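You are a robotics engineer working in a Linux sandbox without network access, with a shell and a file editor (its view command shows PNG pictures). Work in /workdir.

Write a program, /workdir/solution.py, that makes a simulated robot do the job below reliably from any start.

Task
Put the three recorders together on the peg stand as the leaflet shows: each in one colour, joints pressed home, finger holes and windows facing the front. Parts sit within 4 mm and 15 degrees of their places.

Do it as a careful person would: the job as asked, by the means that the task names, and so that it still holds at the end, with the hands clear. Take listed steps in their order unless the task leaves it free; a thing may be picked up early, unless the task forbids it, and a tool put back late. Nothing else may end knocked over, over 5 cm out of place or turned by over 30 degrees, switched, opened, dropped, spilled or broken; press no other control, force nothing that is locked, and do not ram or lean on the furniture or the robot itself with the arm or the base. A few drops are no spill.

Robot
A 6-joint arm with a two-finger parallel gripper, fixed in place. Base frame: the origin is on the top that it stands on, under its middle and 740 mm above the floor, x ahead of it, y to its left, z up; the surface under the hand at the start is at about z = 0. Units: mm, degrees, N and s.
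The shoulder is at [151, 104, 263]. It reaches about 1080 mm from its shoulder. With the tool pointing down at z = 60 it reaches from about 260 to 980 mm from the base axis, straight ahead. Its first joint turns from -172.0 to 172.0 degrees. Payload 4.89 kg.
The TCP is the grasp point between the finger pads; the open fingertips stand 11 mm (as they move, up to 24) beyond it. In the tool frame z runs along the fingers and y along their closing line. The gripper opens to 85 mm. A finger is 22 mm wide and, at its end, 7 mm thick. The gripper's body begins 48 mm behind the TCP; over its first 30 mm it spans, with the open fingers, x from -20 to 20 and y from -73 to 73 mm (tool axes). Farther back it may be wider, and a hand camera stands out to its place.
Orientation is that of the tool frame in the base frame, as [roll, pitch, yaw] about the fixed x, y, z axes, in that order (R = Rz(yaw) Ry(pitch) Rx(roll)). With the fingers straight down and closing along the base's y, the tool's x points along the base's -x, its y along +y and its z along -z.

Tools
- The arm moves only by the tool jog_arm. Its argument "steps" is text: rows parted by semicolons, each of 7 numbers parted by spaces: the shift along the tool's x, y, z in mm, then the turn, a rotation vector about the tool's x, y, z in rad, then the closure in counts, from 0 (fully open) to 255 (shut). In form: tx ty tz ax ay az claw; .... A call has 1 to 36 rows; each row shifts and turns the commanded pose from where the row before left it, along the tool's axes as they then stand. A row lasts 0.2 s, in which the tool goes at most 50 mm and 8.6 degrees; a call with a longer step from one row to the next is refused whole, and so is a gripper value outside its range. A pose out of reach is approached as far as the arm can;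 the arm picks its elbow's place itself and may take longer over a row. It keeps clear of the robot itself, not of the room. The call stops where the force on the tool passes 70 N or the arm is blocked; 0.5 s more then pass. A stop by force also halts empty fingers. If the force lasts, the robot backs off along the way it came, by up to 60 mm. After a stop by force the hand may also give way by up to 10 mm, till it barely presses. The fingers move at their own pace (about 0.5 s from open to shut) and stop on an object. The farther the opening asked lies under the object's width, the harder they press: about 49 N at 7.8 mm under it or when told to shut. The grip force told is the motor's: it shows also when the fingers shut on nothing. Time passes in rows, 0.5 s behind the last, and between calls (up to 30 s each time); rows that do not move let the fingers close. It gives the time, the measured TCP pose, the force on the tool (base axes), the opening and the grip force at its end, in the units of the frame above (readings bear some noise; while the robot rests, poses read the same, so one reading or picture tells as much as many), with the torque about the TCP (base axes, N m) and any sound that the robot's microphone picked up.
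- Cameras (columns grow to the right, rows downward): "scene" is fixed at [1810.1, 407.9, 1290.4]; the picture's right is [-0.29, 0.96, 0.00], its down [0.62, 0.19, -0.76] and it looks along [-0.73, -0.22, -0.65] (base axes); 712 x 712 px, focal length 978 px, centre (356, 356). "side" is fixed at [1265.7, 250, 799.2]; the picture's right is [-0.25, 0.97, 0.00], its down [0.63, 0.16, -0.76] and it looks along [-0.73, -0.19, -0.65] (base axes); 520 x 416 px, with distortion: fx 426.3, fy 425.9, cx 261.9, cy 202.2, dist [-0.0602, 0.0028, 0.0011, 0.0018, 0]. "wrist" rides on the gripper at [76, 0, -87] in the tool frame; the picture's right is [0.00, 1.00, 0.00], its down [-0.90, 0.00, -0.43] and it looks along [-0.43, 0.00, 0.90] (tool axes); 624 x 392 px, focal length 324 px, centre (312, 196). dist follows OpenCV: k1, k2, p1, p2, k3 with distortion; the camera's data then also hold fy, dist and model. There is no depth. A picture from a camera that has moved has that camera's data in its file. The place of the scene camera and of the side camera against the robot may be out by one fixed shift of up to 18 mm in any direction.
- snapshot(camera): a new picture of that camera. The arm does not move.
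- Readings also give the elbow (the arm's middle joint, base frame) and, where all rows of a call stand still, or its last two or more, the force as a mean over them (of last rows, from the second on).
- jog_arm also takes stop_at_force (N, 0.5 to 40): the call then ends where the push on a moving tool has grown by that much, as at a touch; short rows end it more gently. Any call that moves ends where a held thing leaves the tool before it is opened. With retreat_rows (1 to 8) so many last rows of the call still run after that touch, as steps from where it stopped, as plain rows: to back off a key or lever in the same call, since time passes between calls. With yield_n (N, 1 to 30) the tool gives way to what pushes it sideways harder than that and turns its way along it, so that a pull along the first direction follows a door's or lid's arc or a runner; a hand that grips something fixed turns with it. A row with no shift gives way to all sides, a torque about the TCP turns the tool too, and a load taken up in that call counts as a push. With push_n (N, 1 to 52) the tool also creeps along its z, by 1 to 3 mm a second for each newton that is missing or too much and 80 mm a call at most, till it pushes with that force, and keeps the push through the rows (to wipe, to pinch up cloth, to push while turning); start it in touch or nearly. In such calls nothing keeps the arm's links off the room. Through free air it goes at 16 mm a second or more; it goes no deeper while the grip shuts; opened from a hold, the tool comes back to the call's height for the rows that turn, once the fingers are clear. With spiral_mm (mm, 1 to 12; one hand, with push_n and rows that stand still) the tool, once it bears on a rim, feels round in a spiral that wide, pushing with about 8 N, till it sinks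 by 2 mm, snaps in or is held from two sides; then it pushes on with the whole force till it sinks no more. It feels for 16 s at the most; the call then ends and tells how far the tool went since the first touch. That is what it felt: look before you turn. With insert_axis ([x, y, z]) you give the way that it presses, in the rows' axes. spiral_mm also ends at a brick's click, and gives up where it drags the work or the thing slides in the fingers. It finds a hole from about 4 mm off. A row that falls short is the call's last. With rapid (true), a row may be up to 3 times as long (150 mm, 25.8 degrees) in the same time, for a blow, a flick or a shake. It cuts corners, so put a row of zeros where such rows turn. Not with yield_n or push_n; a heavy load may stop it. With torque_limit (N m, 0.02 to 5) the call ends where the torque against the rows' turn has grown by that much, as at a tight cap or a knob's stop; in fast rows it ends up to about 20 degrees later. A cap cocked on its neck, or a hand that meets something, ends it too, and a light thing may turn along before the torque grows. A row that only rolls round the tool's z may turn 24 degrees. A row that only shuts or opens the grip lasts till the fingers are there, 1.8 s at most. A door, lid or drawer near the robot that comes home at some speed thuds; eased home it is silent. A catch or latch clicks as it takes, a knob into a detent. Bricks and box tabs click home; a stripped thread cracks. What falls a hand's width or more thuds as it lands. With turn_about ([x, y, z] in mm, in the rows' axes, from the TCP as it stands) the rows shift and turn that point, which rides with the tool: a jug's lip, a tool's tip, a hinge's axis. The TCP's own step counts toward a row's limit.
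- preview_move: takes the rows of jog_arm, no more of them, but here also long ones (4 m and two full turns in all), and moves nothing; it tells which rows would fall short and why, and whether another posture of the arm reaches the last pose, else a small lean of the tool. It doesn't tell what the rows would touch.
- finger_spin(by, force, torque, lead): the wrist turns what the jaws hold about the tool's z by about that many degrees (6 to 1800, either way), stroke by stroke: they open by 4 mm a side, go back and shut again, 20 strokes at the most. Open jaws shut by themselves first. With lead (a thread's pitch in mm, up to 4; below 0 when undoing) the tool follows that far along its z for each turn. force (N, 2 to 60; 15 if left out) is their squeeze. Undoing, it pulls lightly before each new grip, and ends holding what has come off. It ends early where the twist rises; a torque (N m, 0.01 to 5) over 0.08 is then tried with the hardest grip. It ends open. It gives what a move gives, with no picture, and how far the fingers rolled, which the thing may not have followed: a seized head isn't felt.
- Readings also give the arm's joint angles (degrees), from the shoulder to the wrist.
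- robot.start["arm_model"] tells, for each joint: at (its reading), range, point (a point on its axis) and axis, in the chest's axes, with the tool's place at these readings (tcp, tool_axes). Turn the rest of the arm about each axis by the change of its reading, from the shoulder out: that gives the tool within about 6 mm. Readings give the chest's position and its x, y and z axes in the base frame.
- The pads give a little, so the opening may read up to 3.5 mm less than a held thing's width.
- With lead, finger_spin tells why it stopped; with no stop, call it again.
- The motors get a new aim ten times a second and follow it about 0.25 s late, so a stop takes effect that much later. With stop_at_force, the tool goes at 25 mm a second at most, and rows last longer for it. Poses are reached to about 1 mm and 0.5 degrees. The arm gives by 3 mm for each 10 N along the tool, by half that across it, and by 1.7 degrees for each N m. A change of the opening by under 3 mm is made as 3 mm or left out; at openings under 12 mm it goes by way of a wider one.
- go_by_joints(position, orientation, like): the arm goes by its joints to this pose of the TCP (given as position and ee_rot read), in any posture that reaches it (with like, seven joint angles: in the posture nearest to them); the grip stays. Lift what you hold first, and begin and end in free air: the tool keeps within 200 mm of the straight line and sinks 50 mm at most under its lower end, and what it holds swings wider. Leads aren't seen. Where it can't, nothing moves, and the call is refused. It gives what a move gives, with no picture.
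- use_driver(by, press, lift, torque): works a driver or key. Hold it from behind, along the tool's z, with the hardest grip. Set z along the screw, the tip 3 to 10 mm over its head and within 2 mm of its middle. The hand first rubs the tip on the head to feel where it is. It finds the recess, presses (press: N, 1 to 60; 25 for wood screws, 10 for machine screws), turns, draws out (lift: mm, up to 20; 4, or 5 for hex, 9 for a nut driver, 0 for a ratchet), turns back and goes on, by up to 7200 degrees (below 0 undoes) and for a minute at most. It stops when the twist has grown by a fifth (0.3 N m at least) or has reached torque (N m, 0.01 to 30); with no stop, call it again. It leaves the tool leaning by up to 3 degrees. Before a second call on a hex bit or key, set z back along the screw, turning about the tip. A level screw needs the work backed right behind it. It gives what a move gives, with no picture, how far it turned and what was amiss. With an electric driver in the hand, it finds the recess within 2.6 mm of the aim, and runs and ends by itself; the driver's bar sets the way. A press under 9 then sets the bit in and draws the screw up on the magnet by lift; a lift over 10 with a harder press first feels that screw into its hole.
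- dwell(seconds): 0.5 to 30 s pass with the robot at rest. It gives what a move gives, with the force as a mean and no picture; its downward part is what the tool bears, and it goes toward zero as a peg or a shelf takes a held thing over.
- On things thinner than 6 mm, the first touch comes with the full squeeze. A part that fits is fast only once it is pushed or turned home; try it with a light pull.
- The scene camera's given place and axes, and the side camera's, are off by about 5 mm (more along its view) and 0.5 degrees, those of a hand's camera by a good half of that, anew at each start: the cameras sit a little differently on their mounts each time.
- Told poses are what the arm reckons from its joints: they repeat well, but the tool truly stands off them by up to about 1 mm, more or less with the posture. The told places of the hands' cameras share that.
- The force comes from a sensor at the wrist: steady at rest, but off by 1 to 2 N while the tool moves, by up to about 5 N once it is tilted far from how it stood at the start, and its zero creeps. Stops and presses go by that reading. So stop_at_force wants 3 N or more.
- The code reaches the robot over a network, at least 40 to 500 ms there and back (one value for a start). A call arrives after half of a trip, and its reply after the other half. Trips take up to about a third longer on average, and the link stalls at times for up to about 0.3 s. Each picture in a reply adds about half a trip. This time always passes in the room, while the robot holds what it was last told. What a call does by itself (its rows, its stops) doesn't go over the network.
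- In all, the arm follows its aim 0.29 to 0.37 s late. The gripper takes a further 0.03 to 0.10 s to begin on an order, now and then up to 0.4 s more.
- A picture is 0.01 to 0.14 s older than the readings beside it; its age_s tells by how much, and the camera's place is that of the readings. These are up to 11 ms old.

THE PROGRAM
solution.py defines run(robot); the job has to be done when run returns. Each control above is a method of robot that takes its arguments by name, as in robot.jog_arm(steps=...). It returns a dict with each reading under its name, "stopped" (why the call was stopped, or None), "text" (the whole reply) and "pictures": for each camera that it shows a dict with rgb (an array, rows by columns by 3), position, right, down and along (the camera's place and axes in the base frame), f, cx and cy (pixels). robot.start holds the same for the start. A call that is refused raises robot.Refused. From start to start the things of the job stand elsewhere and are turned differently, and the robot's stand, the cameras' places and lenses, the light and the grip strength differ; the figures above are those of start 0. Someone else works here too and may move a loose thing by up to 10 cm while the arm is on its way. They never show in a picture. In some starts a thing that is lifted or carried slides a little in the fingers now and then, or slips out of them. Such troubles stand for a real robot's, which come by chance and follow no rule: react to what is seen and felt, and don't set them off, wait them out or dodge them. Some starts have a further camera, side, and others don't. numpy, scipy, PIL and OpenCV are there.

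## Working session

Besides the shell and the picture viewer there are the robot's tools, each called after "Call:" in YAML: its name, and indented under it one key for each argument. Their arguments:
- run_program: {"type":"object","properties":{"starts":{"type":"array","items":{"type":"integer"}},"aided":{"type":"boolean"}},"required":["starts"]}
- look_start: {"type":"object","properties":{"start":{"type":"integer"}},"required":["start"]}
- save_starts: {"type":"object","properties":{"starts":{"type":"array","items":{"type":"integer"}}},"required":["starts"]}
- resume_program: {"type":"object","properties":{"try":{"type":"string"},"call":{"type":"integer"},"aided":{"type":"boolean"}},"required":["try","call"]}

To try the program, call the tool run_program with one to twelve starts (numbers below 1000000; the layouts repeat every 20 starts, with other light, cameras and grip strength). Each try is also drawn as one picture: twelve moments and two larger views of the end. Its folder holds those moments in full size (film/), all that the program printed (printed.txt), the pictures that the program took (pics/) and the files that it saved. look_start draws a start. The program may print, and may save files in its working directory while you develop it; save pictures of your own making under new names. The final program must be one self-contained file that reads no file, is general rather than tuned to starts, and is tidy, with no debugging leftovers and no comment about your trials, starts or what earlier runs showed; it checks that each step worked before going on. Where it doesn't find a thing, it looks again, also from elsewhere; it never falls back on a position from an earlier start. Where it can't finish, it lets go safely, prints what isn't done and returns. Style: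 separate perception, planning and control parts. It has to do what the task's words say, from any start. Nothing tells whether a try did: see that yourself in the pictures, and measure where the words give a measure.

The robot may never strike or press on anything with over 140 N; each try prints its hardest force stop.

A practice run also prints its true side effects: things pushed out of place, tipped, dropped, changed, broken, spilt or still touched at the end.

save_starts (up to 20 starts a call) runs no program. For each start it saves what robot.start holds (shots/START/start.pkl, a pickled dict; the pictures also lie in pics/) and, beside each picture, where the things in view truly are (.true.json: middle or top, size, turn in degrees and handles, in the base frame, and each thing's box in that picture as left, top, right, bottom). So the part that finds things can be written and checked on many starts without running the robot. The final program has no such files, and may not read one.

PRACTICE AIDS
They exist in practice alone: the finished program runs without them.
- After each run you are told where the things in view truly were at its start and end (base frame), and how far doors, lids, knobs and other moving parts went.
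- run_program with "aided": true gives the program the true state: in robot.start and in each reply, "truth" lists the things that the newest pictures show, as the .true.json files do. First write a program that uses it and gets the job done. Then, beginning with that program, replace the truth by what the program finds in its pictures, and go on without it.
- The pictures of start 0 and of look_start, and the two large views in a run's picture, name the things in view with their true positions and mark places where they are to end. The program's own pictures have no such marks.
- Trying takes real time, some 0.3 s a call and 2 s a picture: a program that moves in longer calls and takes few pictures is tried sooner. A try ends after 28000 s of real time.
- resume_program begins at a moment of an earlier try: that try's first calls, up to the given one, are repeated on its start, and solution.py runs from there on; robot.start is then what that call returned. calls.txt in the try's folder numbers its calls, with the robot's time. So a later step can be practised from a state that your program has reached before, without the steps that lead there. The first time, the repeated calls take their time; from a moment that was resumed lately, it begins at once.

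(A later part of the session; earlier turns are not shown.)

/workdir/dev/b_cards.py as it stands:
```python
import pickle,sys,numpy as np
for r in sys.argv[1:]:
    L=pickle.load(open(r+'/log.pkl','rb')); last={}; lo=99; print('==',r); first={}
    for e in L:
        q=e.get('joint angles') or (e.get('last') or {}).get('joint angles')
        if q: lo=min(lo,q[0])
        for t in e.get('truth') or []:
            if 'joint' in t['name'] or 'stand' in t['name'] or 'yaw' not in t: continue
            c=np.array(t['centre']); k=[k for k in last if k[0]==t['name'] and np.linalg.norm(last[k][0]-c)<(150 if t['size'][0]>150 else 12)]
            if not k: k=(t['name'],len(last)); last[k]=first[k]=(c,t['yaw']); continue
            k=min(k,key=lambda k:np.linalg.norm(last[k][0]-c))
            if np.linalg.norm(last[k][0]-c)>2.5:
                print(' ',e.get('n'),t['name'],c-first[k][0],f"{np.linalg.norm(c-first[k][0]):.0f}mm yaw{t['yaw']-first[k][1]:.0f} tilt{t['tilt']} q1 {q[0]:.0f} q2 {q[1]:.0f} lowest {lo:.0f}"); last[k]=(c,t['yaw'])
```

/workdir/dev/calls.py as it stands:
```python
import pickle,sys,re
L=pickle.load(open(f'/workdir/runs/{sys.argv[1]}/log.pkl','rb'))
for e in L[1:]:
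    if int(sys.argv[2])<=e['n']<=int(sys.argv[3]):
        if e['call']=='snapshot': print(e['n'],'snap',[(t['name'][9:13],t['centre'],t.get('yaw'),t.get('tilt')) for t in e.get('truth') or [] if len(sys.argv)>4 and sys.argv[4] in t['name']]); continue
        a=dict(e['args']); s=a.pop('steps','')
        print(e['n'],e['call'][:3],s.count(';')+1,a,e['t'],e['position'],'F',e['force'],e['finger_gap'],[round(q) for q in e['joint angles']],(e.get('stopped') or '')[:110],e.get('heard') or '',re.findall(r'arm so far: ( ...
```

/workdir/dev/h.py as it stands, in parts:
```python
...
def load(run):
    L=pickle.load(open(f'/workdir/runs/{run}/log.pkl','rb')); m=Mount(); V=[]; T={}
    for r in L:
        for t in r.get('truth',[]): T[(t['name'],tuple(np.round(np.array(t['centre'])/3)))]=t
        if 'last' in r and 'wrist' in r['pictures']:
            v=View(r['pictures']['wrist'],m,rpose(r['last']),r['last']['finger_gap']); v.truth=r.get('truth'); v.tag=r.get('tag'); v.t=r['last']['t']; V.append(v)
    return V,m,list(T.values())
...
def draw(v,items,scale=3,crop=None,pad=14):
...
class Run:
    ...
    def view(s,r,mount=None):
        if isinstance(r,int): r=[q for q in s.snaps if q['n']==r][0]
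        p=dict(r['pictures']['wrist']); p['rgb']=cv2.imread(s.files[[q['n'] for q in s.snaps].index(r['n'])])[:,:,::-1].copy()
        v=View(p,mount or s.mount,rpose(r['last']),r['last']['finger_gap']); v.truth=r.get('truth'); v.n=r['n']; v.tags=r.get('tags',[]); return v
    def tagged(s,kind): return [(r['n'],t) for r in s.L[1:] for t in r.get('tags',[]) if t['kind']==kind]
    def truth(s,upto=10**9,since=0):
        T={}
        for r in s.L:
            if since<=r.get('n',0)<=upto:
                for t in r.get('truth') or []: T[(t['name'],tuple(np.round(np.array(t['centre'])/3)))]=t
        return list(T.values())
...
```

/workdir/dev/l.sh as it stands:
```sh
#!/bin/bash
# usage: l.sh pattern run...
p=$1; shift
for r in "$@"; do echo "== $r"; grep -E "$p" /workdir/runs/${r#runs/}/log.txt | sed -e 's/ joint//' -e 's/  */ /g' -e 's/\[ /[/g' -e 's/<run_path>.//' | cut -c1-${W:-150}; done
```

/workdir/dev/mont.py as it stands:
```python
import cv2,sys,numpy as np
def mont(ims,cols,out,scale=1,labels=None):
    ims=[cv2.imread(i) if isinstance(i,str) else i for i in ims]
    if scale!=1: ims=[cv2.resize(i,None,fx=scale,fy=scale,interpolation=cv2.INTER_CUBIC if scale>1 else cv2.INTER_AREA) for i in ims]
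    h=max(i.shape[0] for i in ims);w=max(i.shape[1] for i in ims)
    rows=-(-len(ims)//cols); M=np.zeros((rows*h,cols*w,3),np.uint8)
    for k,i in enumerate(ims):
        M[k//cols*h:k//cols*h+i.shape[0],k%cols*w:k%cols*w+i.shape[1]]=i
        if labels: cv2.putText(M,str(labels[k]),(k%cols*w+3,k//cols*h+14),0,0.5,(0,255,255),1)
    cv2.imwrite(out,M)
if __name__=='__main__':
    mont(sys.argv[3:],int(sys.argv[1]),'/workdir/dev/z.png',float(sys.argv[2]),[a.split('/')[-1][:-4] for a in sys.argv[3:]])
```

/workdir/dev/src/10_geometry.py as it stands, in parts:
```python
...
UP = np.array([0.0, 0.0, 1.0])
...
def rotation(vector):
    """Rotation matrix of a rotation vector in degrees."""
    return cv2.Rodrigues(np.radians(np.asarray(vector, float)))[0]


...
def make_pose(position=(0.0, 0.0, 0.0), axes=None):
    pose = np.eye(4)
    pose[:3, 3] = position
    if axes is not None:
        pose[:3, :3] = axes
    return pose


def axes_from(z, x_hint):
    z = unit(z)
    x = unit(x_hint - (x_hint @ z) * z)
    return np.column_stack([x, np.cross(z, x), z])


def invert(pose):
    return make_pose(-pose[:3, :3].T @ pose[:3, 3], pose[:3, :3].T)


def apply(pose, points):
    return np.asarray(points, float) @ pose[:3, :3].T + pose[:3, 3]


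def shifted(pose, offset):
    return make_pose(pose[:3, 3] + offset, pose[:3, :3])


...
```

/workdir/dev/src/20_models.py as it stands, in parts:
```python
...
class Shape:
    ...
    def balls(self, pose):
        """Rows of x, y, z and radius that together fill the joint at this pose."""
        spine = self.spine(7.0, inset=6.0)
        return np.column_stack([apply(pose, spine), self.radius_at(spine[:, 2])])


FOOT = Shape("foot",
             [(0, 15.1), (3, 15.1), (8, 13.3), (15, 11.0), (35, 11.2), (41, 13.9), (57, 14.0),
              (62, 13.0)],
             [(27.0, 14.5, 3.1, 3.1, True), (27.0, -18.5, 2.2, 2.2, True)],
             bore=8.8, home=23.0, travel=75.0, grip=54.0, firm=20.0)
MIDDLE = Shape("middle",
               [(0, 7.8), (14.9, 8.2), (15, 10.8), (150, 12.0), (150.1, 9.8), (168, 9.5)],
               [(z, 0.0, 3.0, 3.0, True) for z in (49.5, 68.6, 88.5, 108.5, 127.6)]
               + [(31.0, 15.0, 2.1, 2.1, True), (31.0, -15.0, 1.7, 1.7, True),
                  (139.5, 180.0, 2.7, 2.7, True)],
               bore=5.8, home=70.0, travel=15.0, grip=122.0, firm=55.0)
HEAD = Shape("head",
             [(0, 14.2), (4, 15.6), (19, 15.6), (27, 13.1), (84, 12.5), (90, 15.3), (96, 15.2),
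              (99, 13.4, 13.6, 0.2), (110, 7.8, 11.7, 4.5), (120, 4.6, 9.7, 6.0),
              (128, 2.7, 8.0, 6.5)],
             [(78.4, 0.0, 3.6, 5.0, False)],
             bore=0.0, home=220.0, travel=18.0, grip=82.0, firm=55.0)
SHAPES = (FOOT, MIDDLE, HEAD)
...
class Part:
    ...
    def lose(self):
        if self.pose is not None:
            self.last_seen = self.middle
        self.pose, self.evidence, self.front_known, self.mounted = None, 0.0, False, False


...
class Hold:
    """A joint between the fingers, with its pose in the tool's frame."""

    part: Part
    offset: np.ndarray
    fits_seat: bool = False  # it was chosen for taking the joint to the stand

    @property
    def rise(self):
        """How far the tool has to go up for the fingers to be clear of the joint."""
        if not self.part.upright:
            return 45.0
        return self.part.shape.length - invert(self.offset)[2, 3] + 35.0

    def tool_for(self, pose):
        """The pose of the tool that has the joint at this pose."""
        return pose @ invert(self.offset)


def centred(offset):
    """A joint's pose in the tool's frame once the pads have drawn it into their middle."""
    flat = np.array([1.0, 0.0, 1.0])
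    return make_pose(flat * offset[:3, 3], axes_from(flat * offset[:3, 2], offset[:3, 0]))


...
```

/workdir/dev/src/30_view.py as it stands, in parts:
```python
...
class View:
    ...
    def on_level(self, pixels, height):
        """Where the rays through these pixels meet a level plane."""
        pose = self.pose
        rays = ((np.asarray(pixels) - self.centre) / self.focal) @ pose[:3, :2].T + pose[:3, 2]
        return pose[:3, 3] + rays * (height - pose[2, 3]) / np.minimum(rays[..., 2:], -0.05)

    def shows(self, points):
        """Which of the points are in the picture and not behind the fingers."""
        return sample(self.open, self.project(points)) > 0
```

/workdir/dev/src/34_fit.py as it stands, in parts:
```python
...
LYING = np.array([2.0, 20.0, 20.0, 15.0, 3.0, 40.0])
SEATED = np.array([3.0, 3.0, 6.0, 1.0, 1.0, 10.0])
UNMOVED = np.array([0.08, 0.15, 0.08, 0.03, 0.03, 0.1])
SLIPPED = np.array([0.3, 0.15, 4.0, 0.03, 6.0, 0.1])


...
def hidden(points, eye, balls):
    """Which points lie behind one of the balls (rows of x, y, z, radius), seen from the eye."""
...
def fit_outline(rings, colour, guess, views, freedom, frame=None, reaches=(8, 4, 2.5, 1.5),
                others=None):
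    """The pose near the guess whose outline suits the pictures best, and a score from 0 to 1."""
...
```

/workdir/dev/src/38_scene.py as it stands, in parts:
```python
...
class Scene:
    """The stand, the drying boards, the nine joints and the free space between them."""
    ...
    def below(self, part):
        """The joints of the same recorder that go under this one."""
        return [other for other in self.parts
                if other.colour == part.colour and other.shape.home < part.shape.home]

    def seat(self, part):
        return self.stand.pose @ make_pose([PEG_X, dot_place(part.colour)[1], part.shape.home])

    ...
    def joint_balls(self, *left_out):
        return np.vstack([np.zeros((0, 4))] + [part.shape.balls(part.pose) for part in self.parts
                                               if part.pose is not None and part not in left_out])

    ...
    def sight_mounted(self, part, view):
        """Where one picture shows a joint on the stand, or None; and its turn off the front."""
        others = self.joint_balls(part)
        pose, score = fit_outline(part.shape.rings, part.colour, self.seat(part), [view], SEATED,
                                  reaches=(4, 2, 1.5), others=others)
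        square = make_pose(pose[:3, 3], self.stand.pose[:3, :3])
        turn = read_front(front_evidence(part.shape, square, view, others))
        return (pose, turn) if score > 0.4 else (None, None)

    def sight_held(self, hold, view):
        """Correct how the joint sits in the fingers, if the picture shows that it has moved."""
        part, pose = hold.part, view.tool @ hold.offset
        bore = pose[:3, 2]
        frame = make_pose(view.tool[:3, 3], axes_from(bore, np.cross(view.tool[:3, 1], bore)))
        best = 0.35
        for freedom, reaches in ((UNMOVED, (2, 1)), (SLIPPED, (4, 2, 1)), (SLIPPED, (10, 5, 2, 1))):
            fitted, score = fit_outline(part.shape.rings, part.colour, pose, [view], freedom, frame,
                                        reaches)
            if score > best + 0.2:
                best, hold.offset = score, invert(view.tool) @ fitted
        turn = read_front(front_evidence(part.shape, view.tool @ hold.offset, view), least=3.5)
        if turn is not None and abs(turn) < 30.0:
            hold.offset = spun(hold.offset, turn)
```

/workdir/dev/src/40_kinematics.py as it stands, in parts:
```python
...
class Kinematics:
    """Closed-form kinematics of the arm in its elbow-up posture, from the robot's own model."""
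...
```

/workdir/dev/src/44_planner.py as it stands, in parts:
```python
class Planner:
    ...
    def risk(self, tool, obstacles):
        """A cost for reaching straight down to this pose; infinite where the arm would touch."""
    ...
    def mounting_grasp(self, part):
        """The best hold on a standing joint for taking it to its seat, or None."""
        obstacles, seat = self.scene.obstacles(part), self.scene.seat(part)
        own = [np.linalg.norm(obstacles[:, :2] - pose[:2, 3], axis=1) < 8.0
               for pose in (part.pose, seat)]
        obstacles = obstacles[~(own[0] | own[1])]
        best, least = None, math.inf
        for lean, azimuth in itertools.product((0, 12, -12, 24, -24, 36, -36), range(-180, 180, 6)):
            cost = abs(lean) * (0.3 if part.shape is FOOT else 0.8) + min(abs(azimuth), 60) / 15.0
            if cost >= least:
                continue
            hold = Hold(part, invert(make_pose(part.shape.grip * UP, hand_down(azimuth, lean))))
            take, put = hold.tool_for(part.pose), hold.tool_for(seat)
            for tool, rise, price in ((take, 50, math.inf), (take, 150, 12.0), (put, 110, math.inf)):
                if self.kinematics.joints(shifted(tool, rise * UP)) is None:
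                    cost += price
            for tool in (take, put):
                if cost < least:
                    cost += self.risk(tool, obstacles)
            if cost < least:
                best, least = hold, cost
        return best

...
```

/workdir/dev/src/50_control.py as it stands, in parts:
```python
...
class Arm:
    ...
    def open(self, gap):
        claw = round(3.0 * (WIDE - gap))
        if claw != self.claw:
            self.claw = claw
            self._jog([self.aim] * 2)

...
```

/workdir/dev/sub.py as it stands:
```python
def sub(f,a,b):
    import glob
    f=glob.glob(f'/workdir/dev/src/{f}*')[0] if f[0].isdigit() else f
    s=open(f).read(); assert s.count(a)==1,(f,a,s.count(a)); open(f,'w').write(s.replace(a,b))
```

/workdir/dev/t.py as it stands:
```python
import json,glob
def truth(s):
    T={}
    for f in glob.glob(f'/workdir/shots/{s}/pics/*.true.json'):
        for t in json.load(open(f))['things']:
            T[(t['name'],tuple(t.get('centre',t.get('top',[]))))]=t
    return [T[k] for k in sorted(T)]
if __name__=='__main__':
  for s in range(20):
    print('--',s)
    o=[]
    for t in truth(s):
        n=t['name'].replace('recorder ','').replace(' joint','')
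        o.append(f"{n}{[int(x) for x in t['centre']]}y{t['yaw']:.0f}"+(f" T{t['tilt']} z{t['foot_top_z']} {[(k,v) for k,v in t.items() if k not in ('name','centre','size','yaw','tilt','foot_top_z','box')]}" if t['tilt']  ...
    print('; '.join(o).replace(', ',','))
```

View /workdir/dev/z.png

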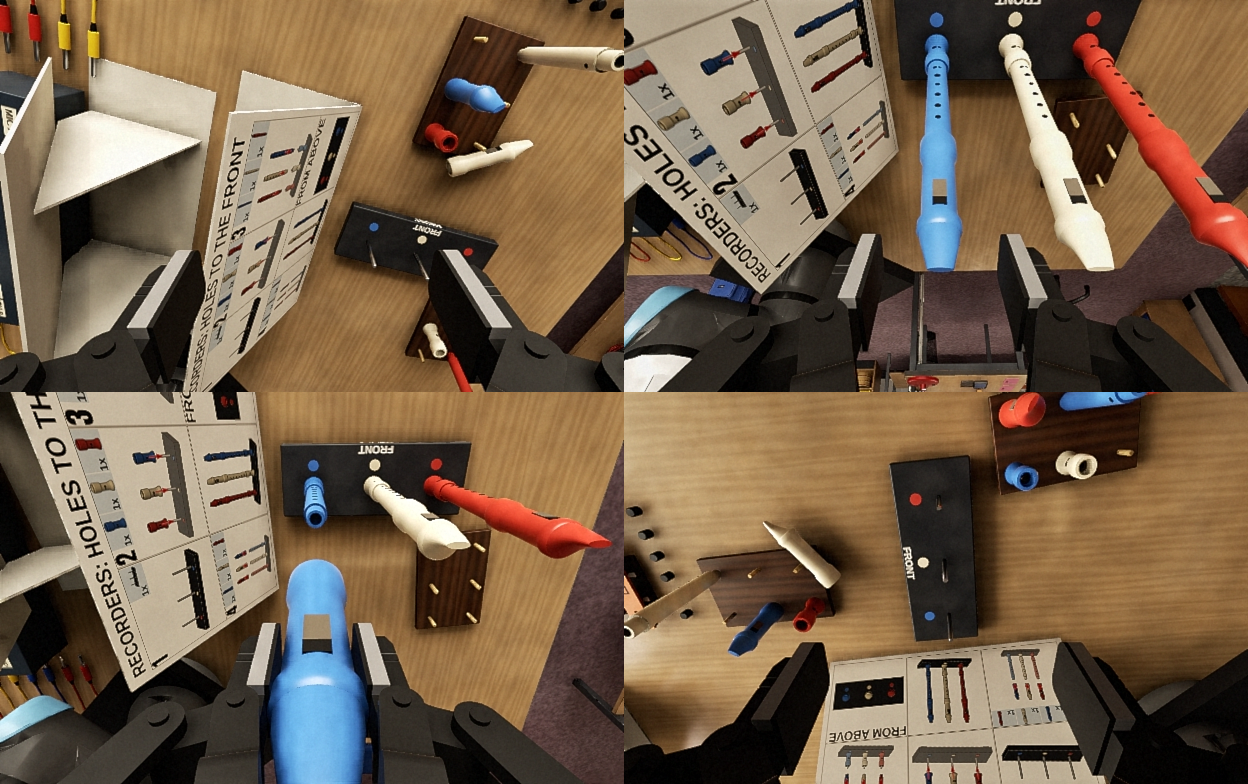

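```bash
cd /workdir; export OMP_NUM_THREADS=1 OPENBLAS_NUM_THREADS=1; python - <<'EOF'
exec(open('/workdir/dev/h.py').read())
from t import truth
R=Run('014_start39'); v=R.view(2); C=make_pose([231,361,0],rotation(135*UP))
for name,px,zs in (('top far',(1,152),(340,)),('low far',(51,58),(60,80,100,120)),('base back',(215,93),(3,)),('base front',(100,60),(3,)),('strut top',(35,214),(200,240,280)),('strut low back',(200,142),(3,)),('strut front',(65,117),(60,80,100))):
    print(name,[apply(invert(C),v.on_level(px,z)) for z in zs])
for s in range(20):
    for t in truth(s):
        if 'chart' in t['name']:
            st=pickle.load(open(f'/workdir/shots/{s}/start.pkl','rb')); K=Kinematics(st)
            C=make_pose([*t['centre'][:2],0],rotation((t['yaw']-90)*UP)); print(s,apply(invert(C),K.shoulder),t['yaw'],K.shoulder)
EOF
```

```text
top far [array([ -56.8, -210.5,  340. ])]
low far [array([ 106.87, -205.48,   60.  ]), array([  92.9 , -210.34,   80.  ]), array([  78.93, -215.2 ,  100.  ]), array([  64.96, -220.07,  120.  ])]
base back [array([ -95.56, -208.21,    3.  ])]
base front [array([  76.58, -208.66,    3.  ])]
strut top [array([ 36.48, -60.33, 200.  ]), array([  5.2 , -91.98, 240.  ]), array([ -26.09, -123.62,  280.  ])]
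strut low back [array([ -83.35, -123.38,    3.  ])]
strut front [array([  92.23, -128.86,   60.  ]), array([  78.89, -137.  ,   80.  ]), array([  65.55, -145.15,  100.  ])]
6 [-278.53  367.77  262.9 ] -135.0 [ 59.9   0.  262.9]
7 [-178.19  367.7   263.  ] -135.0 [ 60.   0. 263.]
10 [ -96.  -490.   262.9] -90.0 [ 60.    0.  262.9]
12 [-178.26  367.77  263.2 ] -135.0 [ 60.   -0.1 263.2]
13 [-178.33  367.84  263.  ] -135.0 [ 60.   -0.2 263. ]
16 [-146. -440.  263.] -90.0 [ 60.   0. 263.]
19 [-134.35  376.18  263.  ] -135.0 [ 60.   0. 263.]
```

```bash
cd /workdir; export OMP_NUM_THREADS=1 OPENBLAS_NUM_THREADS=1
python - <<'EOF'
exec(open('/workdir/dev/h.py').read())
R=Run('014_start33'); ims=[]
for n,t in R.tagged('held'):
    if n in (383,401):
        v=R.view(n)
        for o in (t['guess'],t['offset']): ims.append(draw(v,[(HEAD.rings,v.tool@o)],2)[:,424:824])
cv2.imwrite('/workdir/dev/z.png',np.hstack(ims[:3]))
EOF
W=200 dev/l.sh 'held ivory head' 014_start33
```

```text
== 014_start33
[383 t897] held ivory head None s[0.8 8.7 8.8] dots0 [-6.3 0. -6. ] [0. -6. 0.] ERR[-0.6 -0.4 0. ] y-5 T0 -> ERR[-2.4 -1.1 0.9] y-5 T0
[401 t942] held ivory head None s[7.1 7.6 7.6] dots0 [-0. -0. -0.] [-0. 0. 0.] ERR[-1.5 -0.7 1.1] y-6 T3 -> ERR[-1.6 -0.7 1.1] y-6 T3
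[418 t987] held ivory head None s[5.7 7.2 7.3] dots0 [0. -0. 0.] [0. -0. -0.] ERR[0.4 0.1 0.5] y-7 T1 -> ERR[0.5 0.1 0.5] y-7 T1
[437 t1034] held ivory head None s[6. 8. 7.9] dots0 [-0.2 -0. -1.9] [-0. -1. -0.] ERR[0.4 0.4 1. ] y-8 T1 -> ERR[0.2 0.4 2.2] y-8 T1
[456 t1081] held ivory head None s[5.7 7.5 7.6] dots0 [0. 0. 0.] [0. -0. -0.] ERR[0.1 0. 1.7] y-8 T1 -> ERR[0.1 0. 1.7] y-8 T1
[474 t1139] held ivory head None s[2.6 7.8 7.8] dots0 [-4.4 0. 0.7] [0. -2. -0.] ERR[0.1 -0. 1.7] y-8 T1 -> ERR[-0.4 0.3 -1.8] y-8 T1
```

View /workdir/dev/z.png

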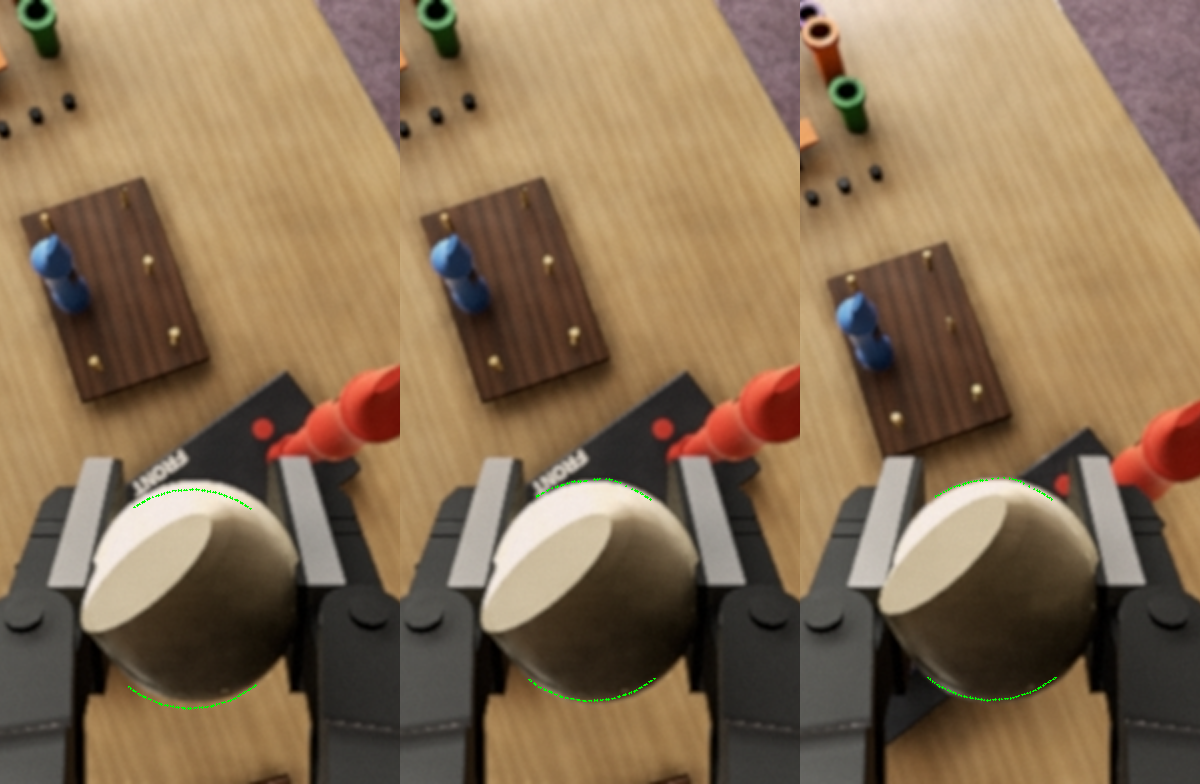

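```bash
cd /workdir; grep -h -B0 -E "feel_for_hole" runs/01[1-4]_*/log.txt | sed -e 's/  */ /g' | cut -c1-75 | head -30; grep -c "feel_for_hole" runs/01[1-4]_*/log.txt | grep -v ':0'; grep -h "went since" runs/01[1-4]_*/log.txt | cut -c1-70 | head -30; python - <<'EOF'
import pickle
L=pickle.load(open('/workdir/runs/014_start33/log.pkl','rb')); seen=set()
for e in L[1:]:
    for t in e.get('truth') or []:
        if 'joint' in t['name'] and abs(t['centre'][0]-669)<12 and abs(t['centre'][1]-64)<12:
            k=(t['name'][9:13],tuple(t['centre']),t['yaw'],t['tilt'])
            if k not in seen and e['n']>250: seen.add(k); print(e['n'],k,end='; ')
EOF
```

```text
[177 t413] feel_for_hole [] None F [-0.2 0.8 0.9] gap23.2 short6.2 the tool
--
[204 t475] feel_for_hole [] None F [0.2 0.4 1.3] gap22.7 short5.5 the tool'
--
[340 t830] feel_for_hole [] None F [ 6.4 -1.1 7.7] gap22.8 short5.6 1, 669.
--
[395 t934] feel_for_hole [] None F [ 1.9 -0.4 6.7] gap29.6 short20.0 8.1, -
--
[412 t978] feel_for_hole [] None F [1.6 0.2 9. ] gap29.6 short18.9 8.0, -5.
--
[431 t1025] feel_for_hole [] None F [2.1 0.4 6.9] gap29.6 short18.7 .2, -6.
--
[450 t1073] feel_for_hole [] None F [1.3 0.7 7.9] gap29.6 short20.1 14.8, -
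--
[467 t1118] feel_for_hole [] None F [1.3 2. 7.7] gap29.6 short19.8 5.0, -8.
runs/011_start1/log.txt:2
runs/011_start4/log.txt:1
runs/014_start33/log.txt:5
the tool went since the first touch: [-1.0, -0.2, -5.1]
the tool went since the first touch: [-1.8, 4.5, -23.2]
the tool went since the first touch: [-3.6, -1.3, -6.2]
the tool went since the first touch: [-1.5, 4.9, 0.0]
the tool went since the first touch: [-2.3, 4.3, 0.1]
the tool went since the first touch: [-2.3, 4.7, -0.1]
the tool went since the first touch: [4.8, 1.8, 0.2]
the tool went since the first touch: [4.6, 1.6, -0.1]
251 ('foot', (669.0, 64.0, 54.0), 147.0, 0); 251 ('midd', (669.0, 64.0, 154.0), 147.0, 0); 382 ('head', (671.0, 64.0, 454.0), 151.0, 0); 384 ('head', (665.0, 64.0, 425.0), 158.0, 36); 386 ('head', (672.0, 65.0, 320.0), 151.0, 6); 387 ('head', (671.0, 65.0, 319.0), 151.0, 6); 388 ('head', (672.0, 65.0, 303.0), 151.0, 6); 389 ('foot', (669.0, 64.0, 54.0), 148.0, 0); 390 ('head', (671.0, 64.0, 303.0), 151.0, 6); 391 ('head', (671.0, 65.0, 303.0), 151.0, 6); 395 ('foot', (669.0, 65.0, 54.0), 146.0, 0); 395 ('midd', (668.0, 67.0, 154.0), 148.0, 1); 395 ('head', (670.0, 69.0, 303.0), 151.0, 5); 397 ('midd', (668.0, 66.0, 154.0), 148.0, 1); 397 ('head', (670.0, 69.0, 303.0), 152.0, 5); 398 ('foot', (669.0, 65.0, 54.0), 147.0, 1); 398 ('midd', (667.0, 66.0, 154.0), 148.0, 1); 398 ('head', (670.0, 69.0, 303.0), 152.0, 4); 399 ('midd', (668.0, 65.0, 154.0), 148.0, 1); 399 ('head', (669.0, 68.0, 442.0), 152.0, 3); 400 ('head', (670.0, 65.0, 453.0), 152.0, 3); 402 ('head', (663.0, 64.0, 426.0), 158.0, 39); 403 ('head', (662.0, 64.0, 426.0), 158.0, 39); 404 ('head', (670.0, 65.0, 319.0), 152.0, 3); 405 ('head', (670.0, 65.0, 303.0), 152.0, 3); 407 ('head', (670.0, 64.0, 303.0), 152.0, 3); 408 ('head',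 (670.0, 64.0, 303.0), 153.0, 3); 409 ('midd', (667.0, 65.0, 154.0), 148.0, 1); 409 ('head', (669.0, 65.0, 302.0), 153.0, 1); 410 ('head', (669.0, 64.0, 302.0), 153.0, 1); 411 ('head', (670.0, 64.0, 302.0), 153.0, 1); 412 ('midd', (666.0, 67.0, 154.0), 149.0, 3); 412 ('head', (667.0, 69.0, 302.0), 153.0, 1); 413 ('midd', (666.0, 67.0, 154.0), 149.0, 2); 413 ('head', (668.0, 69.0, 302.0), 153.0, 1); 414 ('foot', (669.0, 65.0, 54.0), 146.0, 1); 414 ('midd', (666.0, 66.0, 154.0), 149.0, 2); 414 ('head', (668.0, 68.0, 302.0), 153.0, 1); 415 ('midd', (666.0, 66.0, 154.0), 149.0, 3); 415 ('head', (667.0, 68.0, 302.0), 153.0, 1); 416 ('midd', (667.0, 66.0, 154.0), 149.0, 2); 416 ('head', (667.0, 69.0, 440.0), 153.0, 1); 417 ('head', (668.0, 64.0, 454.0), 153.0, 1); 419 ('head', (662.0, 63.0, 427.0), 157.0, 43); 421 ('head', (668.0, 64.0, 320.0), 153.0, 1); 422 ('head', (669.0, 64.0, 320.0), 153.0, 1); 423 ('head', (668.0, 63.0, 320.0), 153.0, 1); 424 ('head', (668.0, 63.0, 302.0), 153.0, 1); 425 ('head', (668.0, 64.0, 302.0), 153.0, 1); 426 ('head', (669.0, 64.0, 302.0), 154.0, 0); 429 ('midd', (667.0, 66.0, 154.0), 149.0, 1); 429 ('head', (669.0, 63.0, 302.0), 154.0, 0); 431 ('foot', (669.0, 65.0, 54.0), 145.0, 1); 431 ('midd', (666.0, 68.0, 154.0), 151.0, 3); 431 ('head', (667.0, 68.0, 302.0), 154.0, 1); 432 ('head', (667.0, 68.0, 302.0), 154.0, 0); 433 ('foot', (669.0, 64.0, 54.0), 145.0, 1); 435 ('foot', (669.0, 64.0, 54.0), 145.0, 0); 435 ('midd', (667.0, 67.0, 154.0), 150.0, 2); 435 ('head', (668.0, 68.0, 441.0), 154.0, 1); 436 ('head', (668.0, 63.0, 453.0), 154.0, 1); 438 ('head', (662.0, 63.0, 427.0), 157.0, 42); 440 ('head', (669.0, 64.0, 318.0), 153.0, 1); 443 ('midd', (667.0, 66.0, 154.0), 150.0, 2); 443 ('head', (669.0, 63.0, 302.0), 154.0, 1); 444 ('foot', (669.0,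 65.0, 54.0), 145.0, 0); 446 ('head', (669.0, 62.0, 302.0), 154.0, 1); 450 ('foot', (669.0, 64.0, 54.0), 144.0, 0); 450 ('midd', (669.0, 67.0, 154.0), 151.0, 2); 450 ('head', (673.0, 66.0, 302.0), 154.0, 0); 451 ('head', (673.0, 65.0, 302.0), 154.0, 0); 452 ('midd', (668.0, 67.0, 154.0), 151.0, 2); 452 ('head', (673.0, 65.0, 302.0), 154.0, 1); 453 ('head', (672.0, 64.0, 302.0), 154.0, 1); 454 ('midd', (669.0, 65.0, 154.0), 151.0, 1); 454 ('head', (673.0, 65.0, 442.0), 154.0, 1); 455 ('head', (668.0, 64.0, 452.0), 154.0, 1); 457 ('head', (662.0, 63.0, 427.0), 157.0, 44); 459 ('head', (668.0, 64.0, 318.0), 154.0, 1); 460 ('head', (668.0, 64.0, 302.0), 154.0, 1); 463 ('head', (668.0, 63.0, 302.0), 154.0, 0); 466 ('head', (668.0, 63.0, 302.0), 154.0, 1); 467 ('foot', (669.0, 64.0, 54.0), 142.0, 0); 467 ('midd', (671.0, 66.0, 154.0), 151.0, 2); 470 ('foot', (669.0, 64.0, 54.0), 142.0, 1); 470 ('midd', (671.0, 67.0, 154.0), 151.0, 2); 471 ('midd', (670.0, 66.0, 154.0), 151.0, 2); 471 ('head', (674.0, 66.0, 441.0), 154.0, 1); 502 ('midd', (670.0, 66.0, 154.0), 151.0, 1); 503 ('midd', (670.0, 65.0, 154.0), 151.0, 1); 
```

```bash
cd /workdir; export OMP_NUM_THREADS=1 OPENBLAS_NUM_THREADS=1; cat > dev/b_tq.py <<'EOF'
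exec(open('/workdir/dev/h.py').read())
def show(run,n0,ns,z):
    L={e['n']:e for e in pickle.load(open(f'/workdir/runs/{run}/log.pkl','rb'))[1:]}; a=L[n0]; o=f'{run} {n0}:'
    for n in ns:
        e=L[n]; F=np.array(e['force'])-a['force']; T=1000*(np.array(e['ft_torque'])-a['ft_torque']); h=z-e['position'][2]
        c=np.array([(h*F[0]-T[1])/F[2],(T[0]+h*F[1])/F[2]]); o+=f" Fz{F[2]:.0f} {np.round(c,0)}"
    print(o, e['ft_torque'])
show('014_start33',387,range(389,393),238); show('014_start33',404,range(406,410),238); show('014_start33',423,range(425,429),238); show('014_start33',442,range(444,448),238); show('014_start33',459,range(461,465),238)
for run,n in (('011_start1',177),('011_start1',204),('011_start4',340)):
    L={e['n']:e for e in pickle.load(open(f'/workdir/runs/{run}/log.pkl','rb'))[1:]}
    k=max(i for i in range(n) if i in L and L[i]['args'].get('stop_at_force')); show(run,k-1,range(k,n),85)
EOF
python dev/b_tq.py
```

```text
014_start33 387: Fz6 [  2. -10.] Fz12 [-0. -7.] Fz17 [-2. -6.] Fz23 [-4. -3.] [-0.17, 0.4, -0.01]
014_start33 404: Fz5 [-15.   3.] Fz11 [-8. -4.] Fz16 [-13.  -2.] Fz20 [-11.   3.] [-0.07, 0.46, 0.01]
014_start33 423: Fz5 [-1. 31.] Fz11 [-3. 13.] Fz15 [-3. 16.] Fz22 [-3. 12.] [0.15, 0.26, -0.01]
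014_start33 442: Fz10 [-9. -4.] Fz14 [-11.   2.] Fz21 [-10.   2.] Fz4 [5. 7.] [-0.06, 0.26, 0.02]
014_start33 459: Fz4 [17. 24.] Fz11 [ 7. 17.] Fz15 [ 6. 15.] Fz22 [ 2. 14.] [0.2, 0.22, 0.03]
011_start1 175: Fz0 [339. -79.] [-0.01, 0.01, -0.01]
011_start1 202: Fz1 [-48.  17.] [-0.01, 0.08, 0.01]
011_start4 338: Fz1 [-116.   13.] [-0.06, 0.17, 0.02]
```

```bash
cd /workdir; export OMP_NUM_THREADS=1 OPENBLAS_NUM_THREADS=1; cat > dev/b_sway.py <<'EOF'
exec(open('/workdir/dev/h.py').read())
def one(name):
    R=Run(name); o=name[3:]
    for n,t in R.tagged('held'):
        v=R.view(n); S=Scene(); p=S.parts[t['part']]
        for a,b in zip(S.parts,t['parts']): a.pose=b
        pose=v.tool@t['offset']
        if p.shape is not HEAD: continue
        m=S.below(p)[-1]
        if m.pose is None or np.linalg.norm((m.pose-pose)[:2,3])>20: continue
        others=np.vstack([S.joint_balls(m),HEAD.balls(pose)])
        f,s=fit_outline(MIDDLE.rings,m.colour,m.pose,[v],np.array([.2,.2,.2,3,3,.1]),shifted(m.pose,8*UP),(8,4,2,1.5),others)
        top=apply(m.pose,168*UP)
        o+=f" |{p.colour[0]} {np.round((apply(f,168*UP)-top)[:2],1)} s{s:.1f}{'H' if hidden(top[None],v.position,others)[0] else ''}{'' if v.shows(top) else 'F'}"
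    return o
if __name__=='__main__':
    import multiprocessing as mp; cv2.setNumThreads(1)
    for l in mp.Pool(2).imap(one,[a.split('/')[-1] for a in sys.argv[1:]]): print(l)
EOF
python dev/b_sway.py runs/013_* runs/014_* runs/011_start{1,2,5,7,8,12,14}
```

```text
_start23 |i [2.2 0.4] s0.7H |b [-0.2 -0.4] s0.7
_start24 |r [ 0.  -0.9] s0.7H |b [-0.3 -1.1] s0.7H |i [-0.  -0.2] s0.8
_start29 |b [0.2 0.3] s0.6H |r [ 0.2 -0.3] s0.7H
_start30 |r [ 0.8 -0.4] s0.7H |i [-0.6 -0. ] s0.9 |b [-0.8  0.6] s0.5
_start26 |r [ 0.5 -0.1] s0.7H |i [-0.  -0.5] s0.8
_start33 |r [0.9 0.8] s0.7H |i [0. 0.] s0.0H |i [0. 0.] s0.0H |i [0. 0.] s0.0H |i [0. 0.] s0.0H |i [0. 0.] s0.0H |b [3.1 3.6] s0.6H
_start35 |r [0.3 0.2] s0.7H |i [ 0.4 -0. ] s0.9 |b [ 0.6 -0.8] s0.7
_start39 |r [1.5 1.2] s0.7H |i [0.3 0.7] s0.9 |b [ 0.4 -0.2] s0.7
_start1
_start2
_start5
_start7
_start8
_start12
_start14
```

```bash
cd /workdir; export OMP_NUM_THREADS=1 OPENBLAS_NUM_THREADS=1; cat > dev/b_mnt.py <<'EOF'
exec(open('/workdir/dev/h.py').read())
def one(name):
    R=Run(name); o=[]
    for n,t in R.tagged('mounted'):
        v=R.view(n); S=Scene(); p=S.parts[t['part']]
        for a,b in zip(S.parts,t['parts']): a.pose=b
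        r=[SHAPES.index(p.shape)]
        for fr in (SEATED,np.array([4,4,.3,1,1,10.]),np.array([.5,.5,6,.3,.3,10.])):
            f,s=fit_outline(p.shape.rings,p.colour,p.pose,[v],fr,None,(6,4,2,1.5),S.joint_balls(p))
            d=apply(f,p.shape.length/2*UP)-p.middle; r+=[np.hypot(*d[:2]),d[2],s]
        o.append(r)
    return o
if __name__=='__main__':
    import multiprocessing as mp; cv2.setNumThreads(1)
    A=np.vstack(mp.Pool(2).map(one,[a.split('/')[-1] for a in sys.argv[1:]]))
    for i in range(3): print(SHAPES[i].name,(A[:,0]==i).sum()); print(np.percentile(A[A[:,0]==i,1:],[0,5,50,95,100],axis=0))
EOF
python dev/b_mnt.py runs/013_* runs/014_*
```

```text
foot 73
[[ 0.13 -4.1   0.7   0.06 -0.06  0.69  0.03 -1.19  0.7 ]
 [ 0.17 -2.42  0.74  0.13 -0.04  0.74  0.06 -0.86  0.74]
 [ 0.92  0.54  0.96  0.47  0.01  0.95  0.22 -0.11  0.96]
 [ 2.97  2.48  1.    1.02  0.08  1.    0.63  0.89  1.  ]
 [ 3.62  2.92  1.    1.23  0.1   1.    0.76  1.13  1.  ]]
middle 52
[[ 0.1  -7.18  0.65  0.19 -0.15  0.68  0.05 -6.57  0.55]
 [ 0.22 -2.71  0.73  0.25 -0.1   0.72  0.05 -3.2   0.72]
 [ 1.37 -0.54  0.9   1.3  -0.    0.89  0.2  -0.25  0.89]
 [ 2.76  2.08  0.97  4.15  0.07  0.98  0.59  2.61  0.97]
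 [ 3.99  3.15  0.98  5.12  0.09  1.    0.76  3.04  0.99]]
head 20
[[ 0.19 -2.19  0.73  0.2  -0.07  0.74  0.07 -1.99  0.71]
 [ 0.27 -1.91  0.84  0.21 -0.07  0.82  0.09 -1.66  0.83]
 [ 1.27  0.5   0.91  0.83  0.02  0.9   0.24 -0.48  0.92]
 [ 3.95  2.34  0.94  1.44  0.09  0.94  0.54  0.09  0.94]
 [ 4.21  3.    0.94  1.83  0.11  0.95  0.6   0.22  0.94]]
```

```bash
cd /workdir/dev; cat > e.py <<'EOF'
from sub import sub
# grasp obstacles
sub('44','''        own = [np.linalg.norm(obstacles[:, :2] - pose[:2, 3], axis=1) < 8.0
               for pose in (part.pose, seat)]
        obstacles = obstacles[~(own[0] | own[1])]
''','''        beside = [obstacles[np.linalg.norm(obstacles[:, :2] - pose[:2, 3], axis=1) > 8.0]
                  for pose in (part.pose, seat)]
''')
sub('44','''            cost = abs(lean) * (0.3 if part.shape is FOOT else 0.8) + min(abs(azimuth), 60) / 15.0
''','''            cost = (max(lean, -1.3 * lean) * (0.3 if part.shape is FOOT else 0.8)
                    + min(abs(azimuth), 60) / 15.0)
''')
sub('44','''            for tool in (take, put):
                if cost < least:
                    cost += self.risk(tool, obstacles)
''','''            for tool, things in zip((take, put), beside):
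                if cost < least:
                    cost += self.risk(tool, things)
''')
# in-hand fit
sub('34','''SEATED = np.array([3.0, 3.0, 6.0, 1.0, 1.0, 10.0])
UNMOVED = np.array([0.08, 0.15, 0.08, 0.03, 0.03, 0.1])
''','''RAISED = np.array([0.5, 0.5, 6.0, 0.3, 0.3, 10.0])
LEANING = np.array([4.0, 4.0, 0.3, 1.0, 1.0, 10.0])
UNMOVED = np.array([0.08, 0.15, 0.08, 0.03, 0.03, 0.1])
''')
sub('38','''        pose, score = fit_outline(part.shape.rings, part.colour, self.seat(part), [view], SEATED,
                                  reaches=(4, 2, 1.5), others=others)
''','''        pose, score = fit_outline(part.shape.rings, part.colour, self.seat(part), [view],
                                  LEANING if part.felt_home else RAISED, None, (6, 4, 2, 1.5), others)
''')
sub('20','''    fits_seat: bool = False  # it was chosen for taking the joint to the stand
''','''    chances: int = 0  # how many more times it may serve for taking the joint to its seat
''')
sub('20','''        self.pose, self.evidence, self.front_known, self.mounted = None, 0.0, False, False
''','''        self.pose, self.evidence = None, 0.0
        self.front_known = self.mounted = self.felt_home = False
''')
EOF
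python e.py; cat b_held.py
```

```text
exec(open('/workdir/dev/h.py').read())
def one(name):
    R=Run(name); o=[]; last=None
    for n,t in R.tagged('held'):
        if t['part']==last: continue
        last=t['part']
        v=R.view(n); S=Scene(); p=S.parts[t['part']]; g=t['guess']; l=f'{name[3:]} {n} {p.colour[0]+p.shape.name[0]}'
        for dz,ry in ((0,0),(3,0),(7,0),(0,2),(3,-6)):
            guess=make_pose(axes=rotation([0,ry,0]))@g@make_pose(dz*UP)
            h=Hold(p,guess); S.sight_held(h,v); d=(v.tool@h.offset-v.tool@g)[:3,3]
            l+=f' |{np.hypot(*d[:2]):4.1f}{d[2]:5.1f}'
        o.append(l)
    return '\n'.join(o)
if __name__=='__main__':
    import multiprocessing as mp; cv2.setNumThreads(1)
    for l in mp.Pool(2).imap(one,[a.split('/')[-1] for a in sys.argv[1:]]): print(l)
```

```bash
cd /workdir; export OMP_NUM_THREADS=1 OPENBLAS_NUM_THREADS=1; cat > dev/b_held.py <<'EOF'
exec(open('/workdir/dev/h.py').read())
PERT=((0,0,0),(0,3,0),(0,8,0),(0,0,1),(0,0,2),(0,3,-6),(2,0,0),(0,0,12))
def variant(part,view,offset,k):
    pose=view.tool@offset; bore=pose[:3,2]
    frame=make_pose(view.tool[:3,3],axes_from(bore,np.cross(view.tool[:3,1],bore)))
    fit=lambda fr,re: fit_outline(part.shape.rings,part.colour,pose,[view],np.array(fr),frame,re)
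    best=.35; out=pose
    if k==0:
        for fr,re in ((UNMOVED,(2,1)),(SLIPPED,(4,2,1)),(SLIPPED,(10,5,2,1))):
            f,s=fit(fr,re)
            if s>best+.2: best,out=s,f
    else:
        sl=SLIPPED if k==1 else [1.,.15,4,.03,4,.1]
        for i,(fr,re) in enumerate(((UNMOVED,(2,1)),([.5,.3,.08,.03,.03,.1],(3,2,1)),(sl,(4,2,1)),(sl,(10,5,2,1)),(sl,(20,10,5,2,1)))):
            f,s=fit(fr,re)
            if s>best+.2: best,out=s,f
    return out,best
def one(name):
    R=Run(name); o=[]; last=None
    for n,t in R.tagged('held'):
        if t['part']==last: continue
        last=t['part']
        v=R.view(n); S=Scene(); p=S.parts[t['part']]; g=centred(t['guess']); row=[]
        for k in range(3):
            for dx,dz,ry in PERT:
                f,s=variant(p,v,make_pose([dx,0,0],rotation([0,ry,0]))@g@make_pose(dz*UP),k); d=(f-v.tool@g)[:3,3]; row.append([np.hypot(*d[:2]),abs(d[2]),SHAPES.index(p.shape)])
        o.append(np.reshape(row,(3,-1,3)))
    return o
if __name__=='__main__':
    import multiprocessing as mp; cv2.setNumThreads(1); np.set_printoptions(precision=1)
    A=np.vstack(mp.Pool(2).map(one,[a.split('/')[-1] for a in sys.argv[1:]])); print(PERT)
    for i in range(3):
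        B=A[A[:,0,0,2]==i]; print(SHAPES[i].name,len(B))
        for k in range(3): print(' ',k,'xy50',np.median(B[:,k,:,0],0),'xy90',np.percentile(B[:,k,:,0],90,0),'max0 %.1f'%B[:,k,0,0].max(),'z50',np.median(B[:,k,:,1],0))
EOF
python dev/b_held.py runs/013_* runs/014_*
```

```text
((0, 0, 0), (0, 3, 0), (0, 8, 0), (0, 0, 1), (0, 0, 2), (0, 3, -6), (2, 0, 0), (0, 0, 12))
foot 23
  0 xy50 [0.  0.5 0.6 0.9 0.8 0.6 0.5 0.6] xy90 [0.8 1.2 4.7 0.9 2.  1.8 1.6 2.1] max0 0.9 z50 [0.  0.8 1.1 0.2 0.6 0.7 1.2 0.4]
  1 xy50 [0.  0.5 0.6 0.9 0.7 0.6 0.7 0.6] xy90 [0.9 1.2 4.7 0.9 1.9 1.8 1.6 2.1] max0 1.2 z50 [0.  0.8 0.9 0.  0.2 0.7 0.5 0.4]
  2 xy50 [0.  0.5 0.5 0.9 0.7 0.6 0.7 0.6] xy90 [0.9 1.2 4.2 1.  1.9 1.1 1.6 1.5] max0 1.2 z50 [0.  0.9 1.2 0.  0.2 0.7 0.6 0.6]
middle 23
  0 xy50 [ 0.1  0.1  0.1  2.1  0.6  1.   2.  25.2] xy90 [ 0.1  0.1  0.1  2.1  2.2  5.7  2.1 25.4] max0 0.1 z50 [0.  3.  8.  0.  0.2 2.7 0.1 2.6]
  1 xy50 [ 0.1  0.1  0.1  2.1  0.6  1.   2.  25.2] xy90 [ 0.1  0.1  0.1  2.1  2.2  5.3  2.1 25.4] max0 0.1 z50 [0.  3.  8.  0.  0.2 2.6 0.1 2.6]
  2 xy50 [ 0.1  0.1  0.1  2.1  0.6  0.8  2.  25.2] xy90 [ 0.1  0.1  0.1  2.1  2.1  5.5  2.  25.4] max0 0.1 z50 [0.  3.  8.  0.  0.1 2.4 0.1 2.6]
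head 23
  0 xy50 [ 0.1  0.1  2.3  1.4  0.6  1.1  1.  13. ] xy90 [ 0.7  2.8  5.1  1.8  3.5  8.2  2.  17. ] max0 10.6 z50 [0.  3.  4.9 0.  0.5 2.2 0.4 1.7]
  1 xy50 [0.1 0.1 2.3 1.4 0.6 1.1 1.1 1.7] xy90 [ 0.4  1.9  5.1  1.5  3.5  8.2  2.  16.9] max0 1.2 z50 [0.  3.  4.9 0.  0.4 2.2 0.3 1.7]
  2 xy50 [0.1 0.1 2.2 1.4 0.7 0.7 0.8 2.4] xy90 [ 0.4  1.6  3.8  1.5  3.5  7.8  2.  16.9] max0 1.2 z50 [0.  3.  4.9 0.  0.5 1.7 0.4 2.3]
```

```bash
cd /workdir/dev; export OMP_NUM_THREADS=1 OPENBLAS_NUM_THREADS=1; cat > e.py <<'EOF'
from sub import sub
sub('34','''SLIPPED = np.array([0.3, 0.15, 4.0, 0.03, 6.0, 0.1])
''','''OFF_CENTRE = np.array([0.5, 0.3, 0.08, 0.03, 0.03, 0.1])
SLIPPED = np.array([0.5, 0.15, 4.0, 0.03, 2.0, 0.1])
''')
sub('38','''        part, pose = hold.part, view.tool @ hold.offset
        bore = pose[:3, 2]
        frame = make_pose(view.tool[:3, 3], axes_from(bore, np.cross(view.tool[:3, 1], bore)))
        best = 0.35
        for freedom, reaches in ((UNMOVED, (2, 1)), (SLIPPED, (4, 2, 1)), (SLIPPED, (10, 5, 2, 1))):
            fitted, score = fit_outline(part.shape.rings, part.colour, pose, [view], freedom, frame,
                                        reaches)
            if score > best + 0.2:
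                best, hold.offset = score, invert(view.tool) @ fitted
''','''        part = hold.part

        def fit(freedom, swing=0.0, slide=0.0):
            guess = (view.tool @ make_pose(axes=rotation([0.0, swing, 0.0])) @ hold.offset
                     @ make_pose(slide * UP))
            bore = guess[:3, 2]
            frame = make_pose(view.tool[:3, 3], axes_from(bore, np.cross(view.tool[:3, 1], bore)))
            pose, score = fit_outline(part.shape.rings, part.colour, guess, [view], freedom, frame,
                                      (3, 2, 1))
            return score - 0.003 * (abs(swing) + abs(slide)), invert(view.tool) @ pose

        slips = [fit(SLIPPED, swing, slide) for swing in range(-24, 25, 3) for slide in (6, 0, -6, -14)]
        best = 0.35
        for score, offset in (fit(UNMOVED), fit(OFF_CENTRE), max(slips, key=lambda slip: slip[0])):
            if score > best + 0.2:
                best, hold.offset = score, offset
''')
EOF
python e.py; cd ..; cat > dev/b_held.py <<'EOF'
exec(open('/workdir/dev/h.py').read())
PERT=((0,0,0),(0,3,0),(0,8,0),(0,15,0),(0,0,2),(0,3,-6),(2,0,0),(0,0,13))
def one(name):
    R=Run(name); o=[]; last=None
    for n,t in R.tagged('held'):
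        if t['part']==last: continue
        last=t['part']
        v=R.view(n); S=Scene(); p=S.parts[t['part']]; g=centred(t['guess']); row=[]
        for dx,dz,ry in PERT:
            h=Hold(p,make_pose([dx,0,0],rotation([0,ry,0]))@g@make_pose(dz*UP)); t0=time.time(); S.sight_held(h,v); d=(v.tool@h.offset-v.tool@g)[:3,3]; row.append([np.hypot(*d[:2]),abs(d[2]),SHAPES.index(p.shape),time.time()-t0])
        o.append(row)
    return o
if __name__=='__main__':
    import multiprocessing as mp; cv2.setNumThreads(1); np.set_printoptions(precision=1)
    A=np.vstack(mp.Pool(2).map(one,[a.split('/')[-1] for a in sys.argv[1:]])); print(PERT,A[...,3].mean())
    for i in range(3):
        B=A[A[:,0,2]==i]; print(SHAPES[i].name,len(B),'xy50',np.median(B[:,:,0],0),'xy90',np.percentile(B[:,:,0],90,0),'max0 %.1f'%B[:,0,0].max(),'z50',np.median(B[:,:,1],0))
EOF
python dev/b_held.py runs/013_* runs/014_*
```

```text
((0, 0, 0), (0, 3, 0), (0, 8, 0), (0, 15, 0), (0, 0, 2), (0, 3, -6), (2, 0, 0), (0, 0, 13)) 0.42909277046936145
foot 23 xy50 [0.  0.5 0.6 0.5 0.6 0.5 0.7 0.6] xy90 [0.9 2.  2.1 1.7 1.9 2.3 1.5 2. ] max0 1.2 z50 [0.  0.8 0.8 0.8 0.5 0.7 0.9 0.7]
middle 23 xy50 [0.1 0.1 0.1 0.1 0.6 0.8 1.6 0.5] xy90 [0.1 0.1 0.1 3.5 2.7 2.3 2.  1.6] max0 2.6 z50 [ 0.   3.   8.  15.   1.   2.8  0.3  1.9]
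head 23 xy50 [0.1 0.1 1.4 1.4 1.3 1.2 1.1 1.1] xy90 [0.7 1.4 5.1 7.9 3.6 6.2 2.  7.7] max0 5.9 z50 [0.  3.  3.  2.7 1.4 2.3 0.8 1.9]
```

```bash
cd /workdir; export OMP_NUM_THREADS=1 OPENBLAS_NUM_THREADS=1; python - <<'EOF'
exec(open('/workdir/dev/h.py').read())
ims=[]
for name in sorted(glob.glob('runs/01[34]_*')):
    R=Run(name[5:]); last=None
    for n,t in R.tagged('held'):
        if t['part']==last or t['part']<3: continue
        last=t['part']; v=R.view(n); S=Scene(); p=S.parts[last]; g=centred(t['guess']); h=Hold(p,g); S.sight_held(h,v)
        e=np.linalg.norm((h.offset-g)[:2,3]); s=fit_outline(p.shape.rings,p.colour,v.tool@g,[v],UNMOVED,None,(3,2,1))[1]
        if e>1 or s<.6:
            print(name,n,p,round(e,1),round(s,2))
            ims.append(draw(v,[(p.shape.rings,v.tool@g)],2)[130:,474:774])
cv2.imwrite('/workdir/dev/z.png',np.hstack(ims[:5]))
EOF
```

```text
runs/013_start24 333 ivory head joint 1.7 0.0
runs/013_start29 238 blue head joint 5.9 0.48
runs/013_start30 224 blue middle joint 2.7 0.66
runs/013_start30 257 red head joint 0.3 0.52
runs/013_start30 380 blue head joint 0.8 0.54
runs/014_start33 383 ivory head joint 1.0 0.15
runs/014_start39 181 ivory head joint 0.5 0.43
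```

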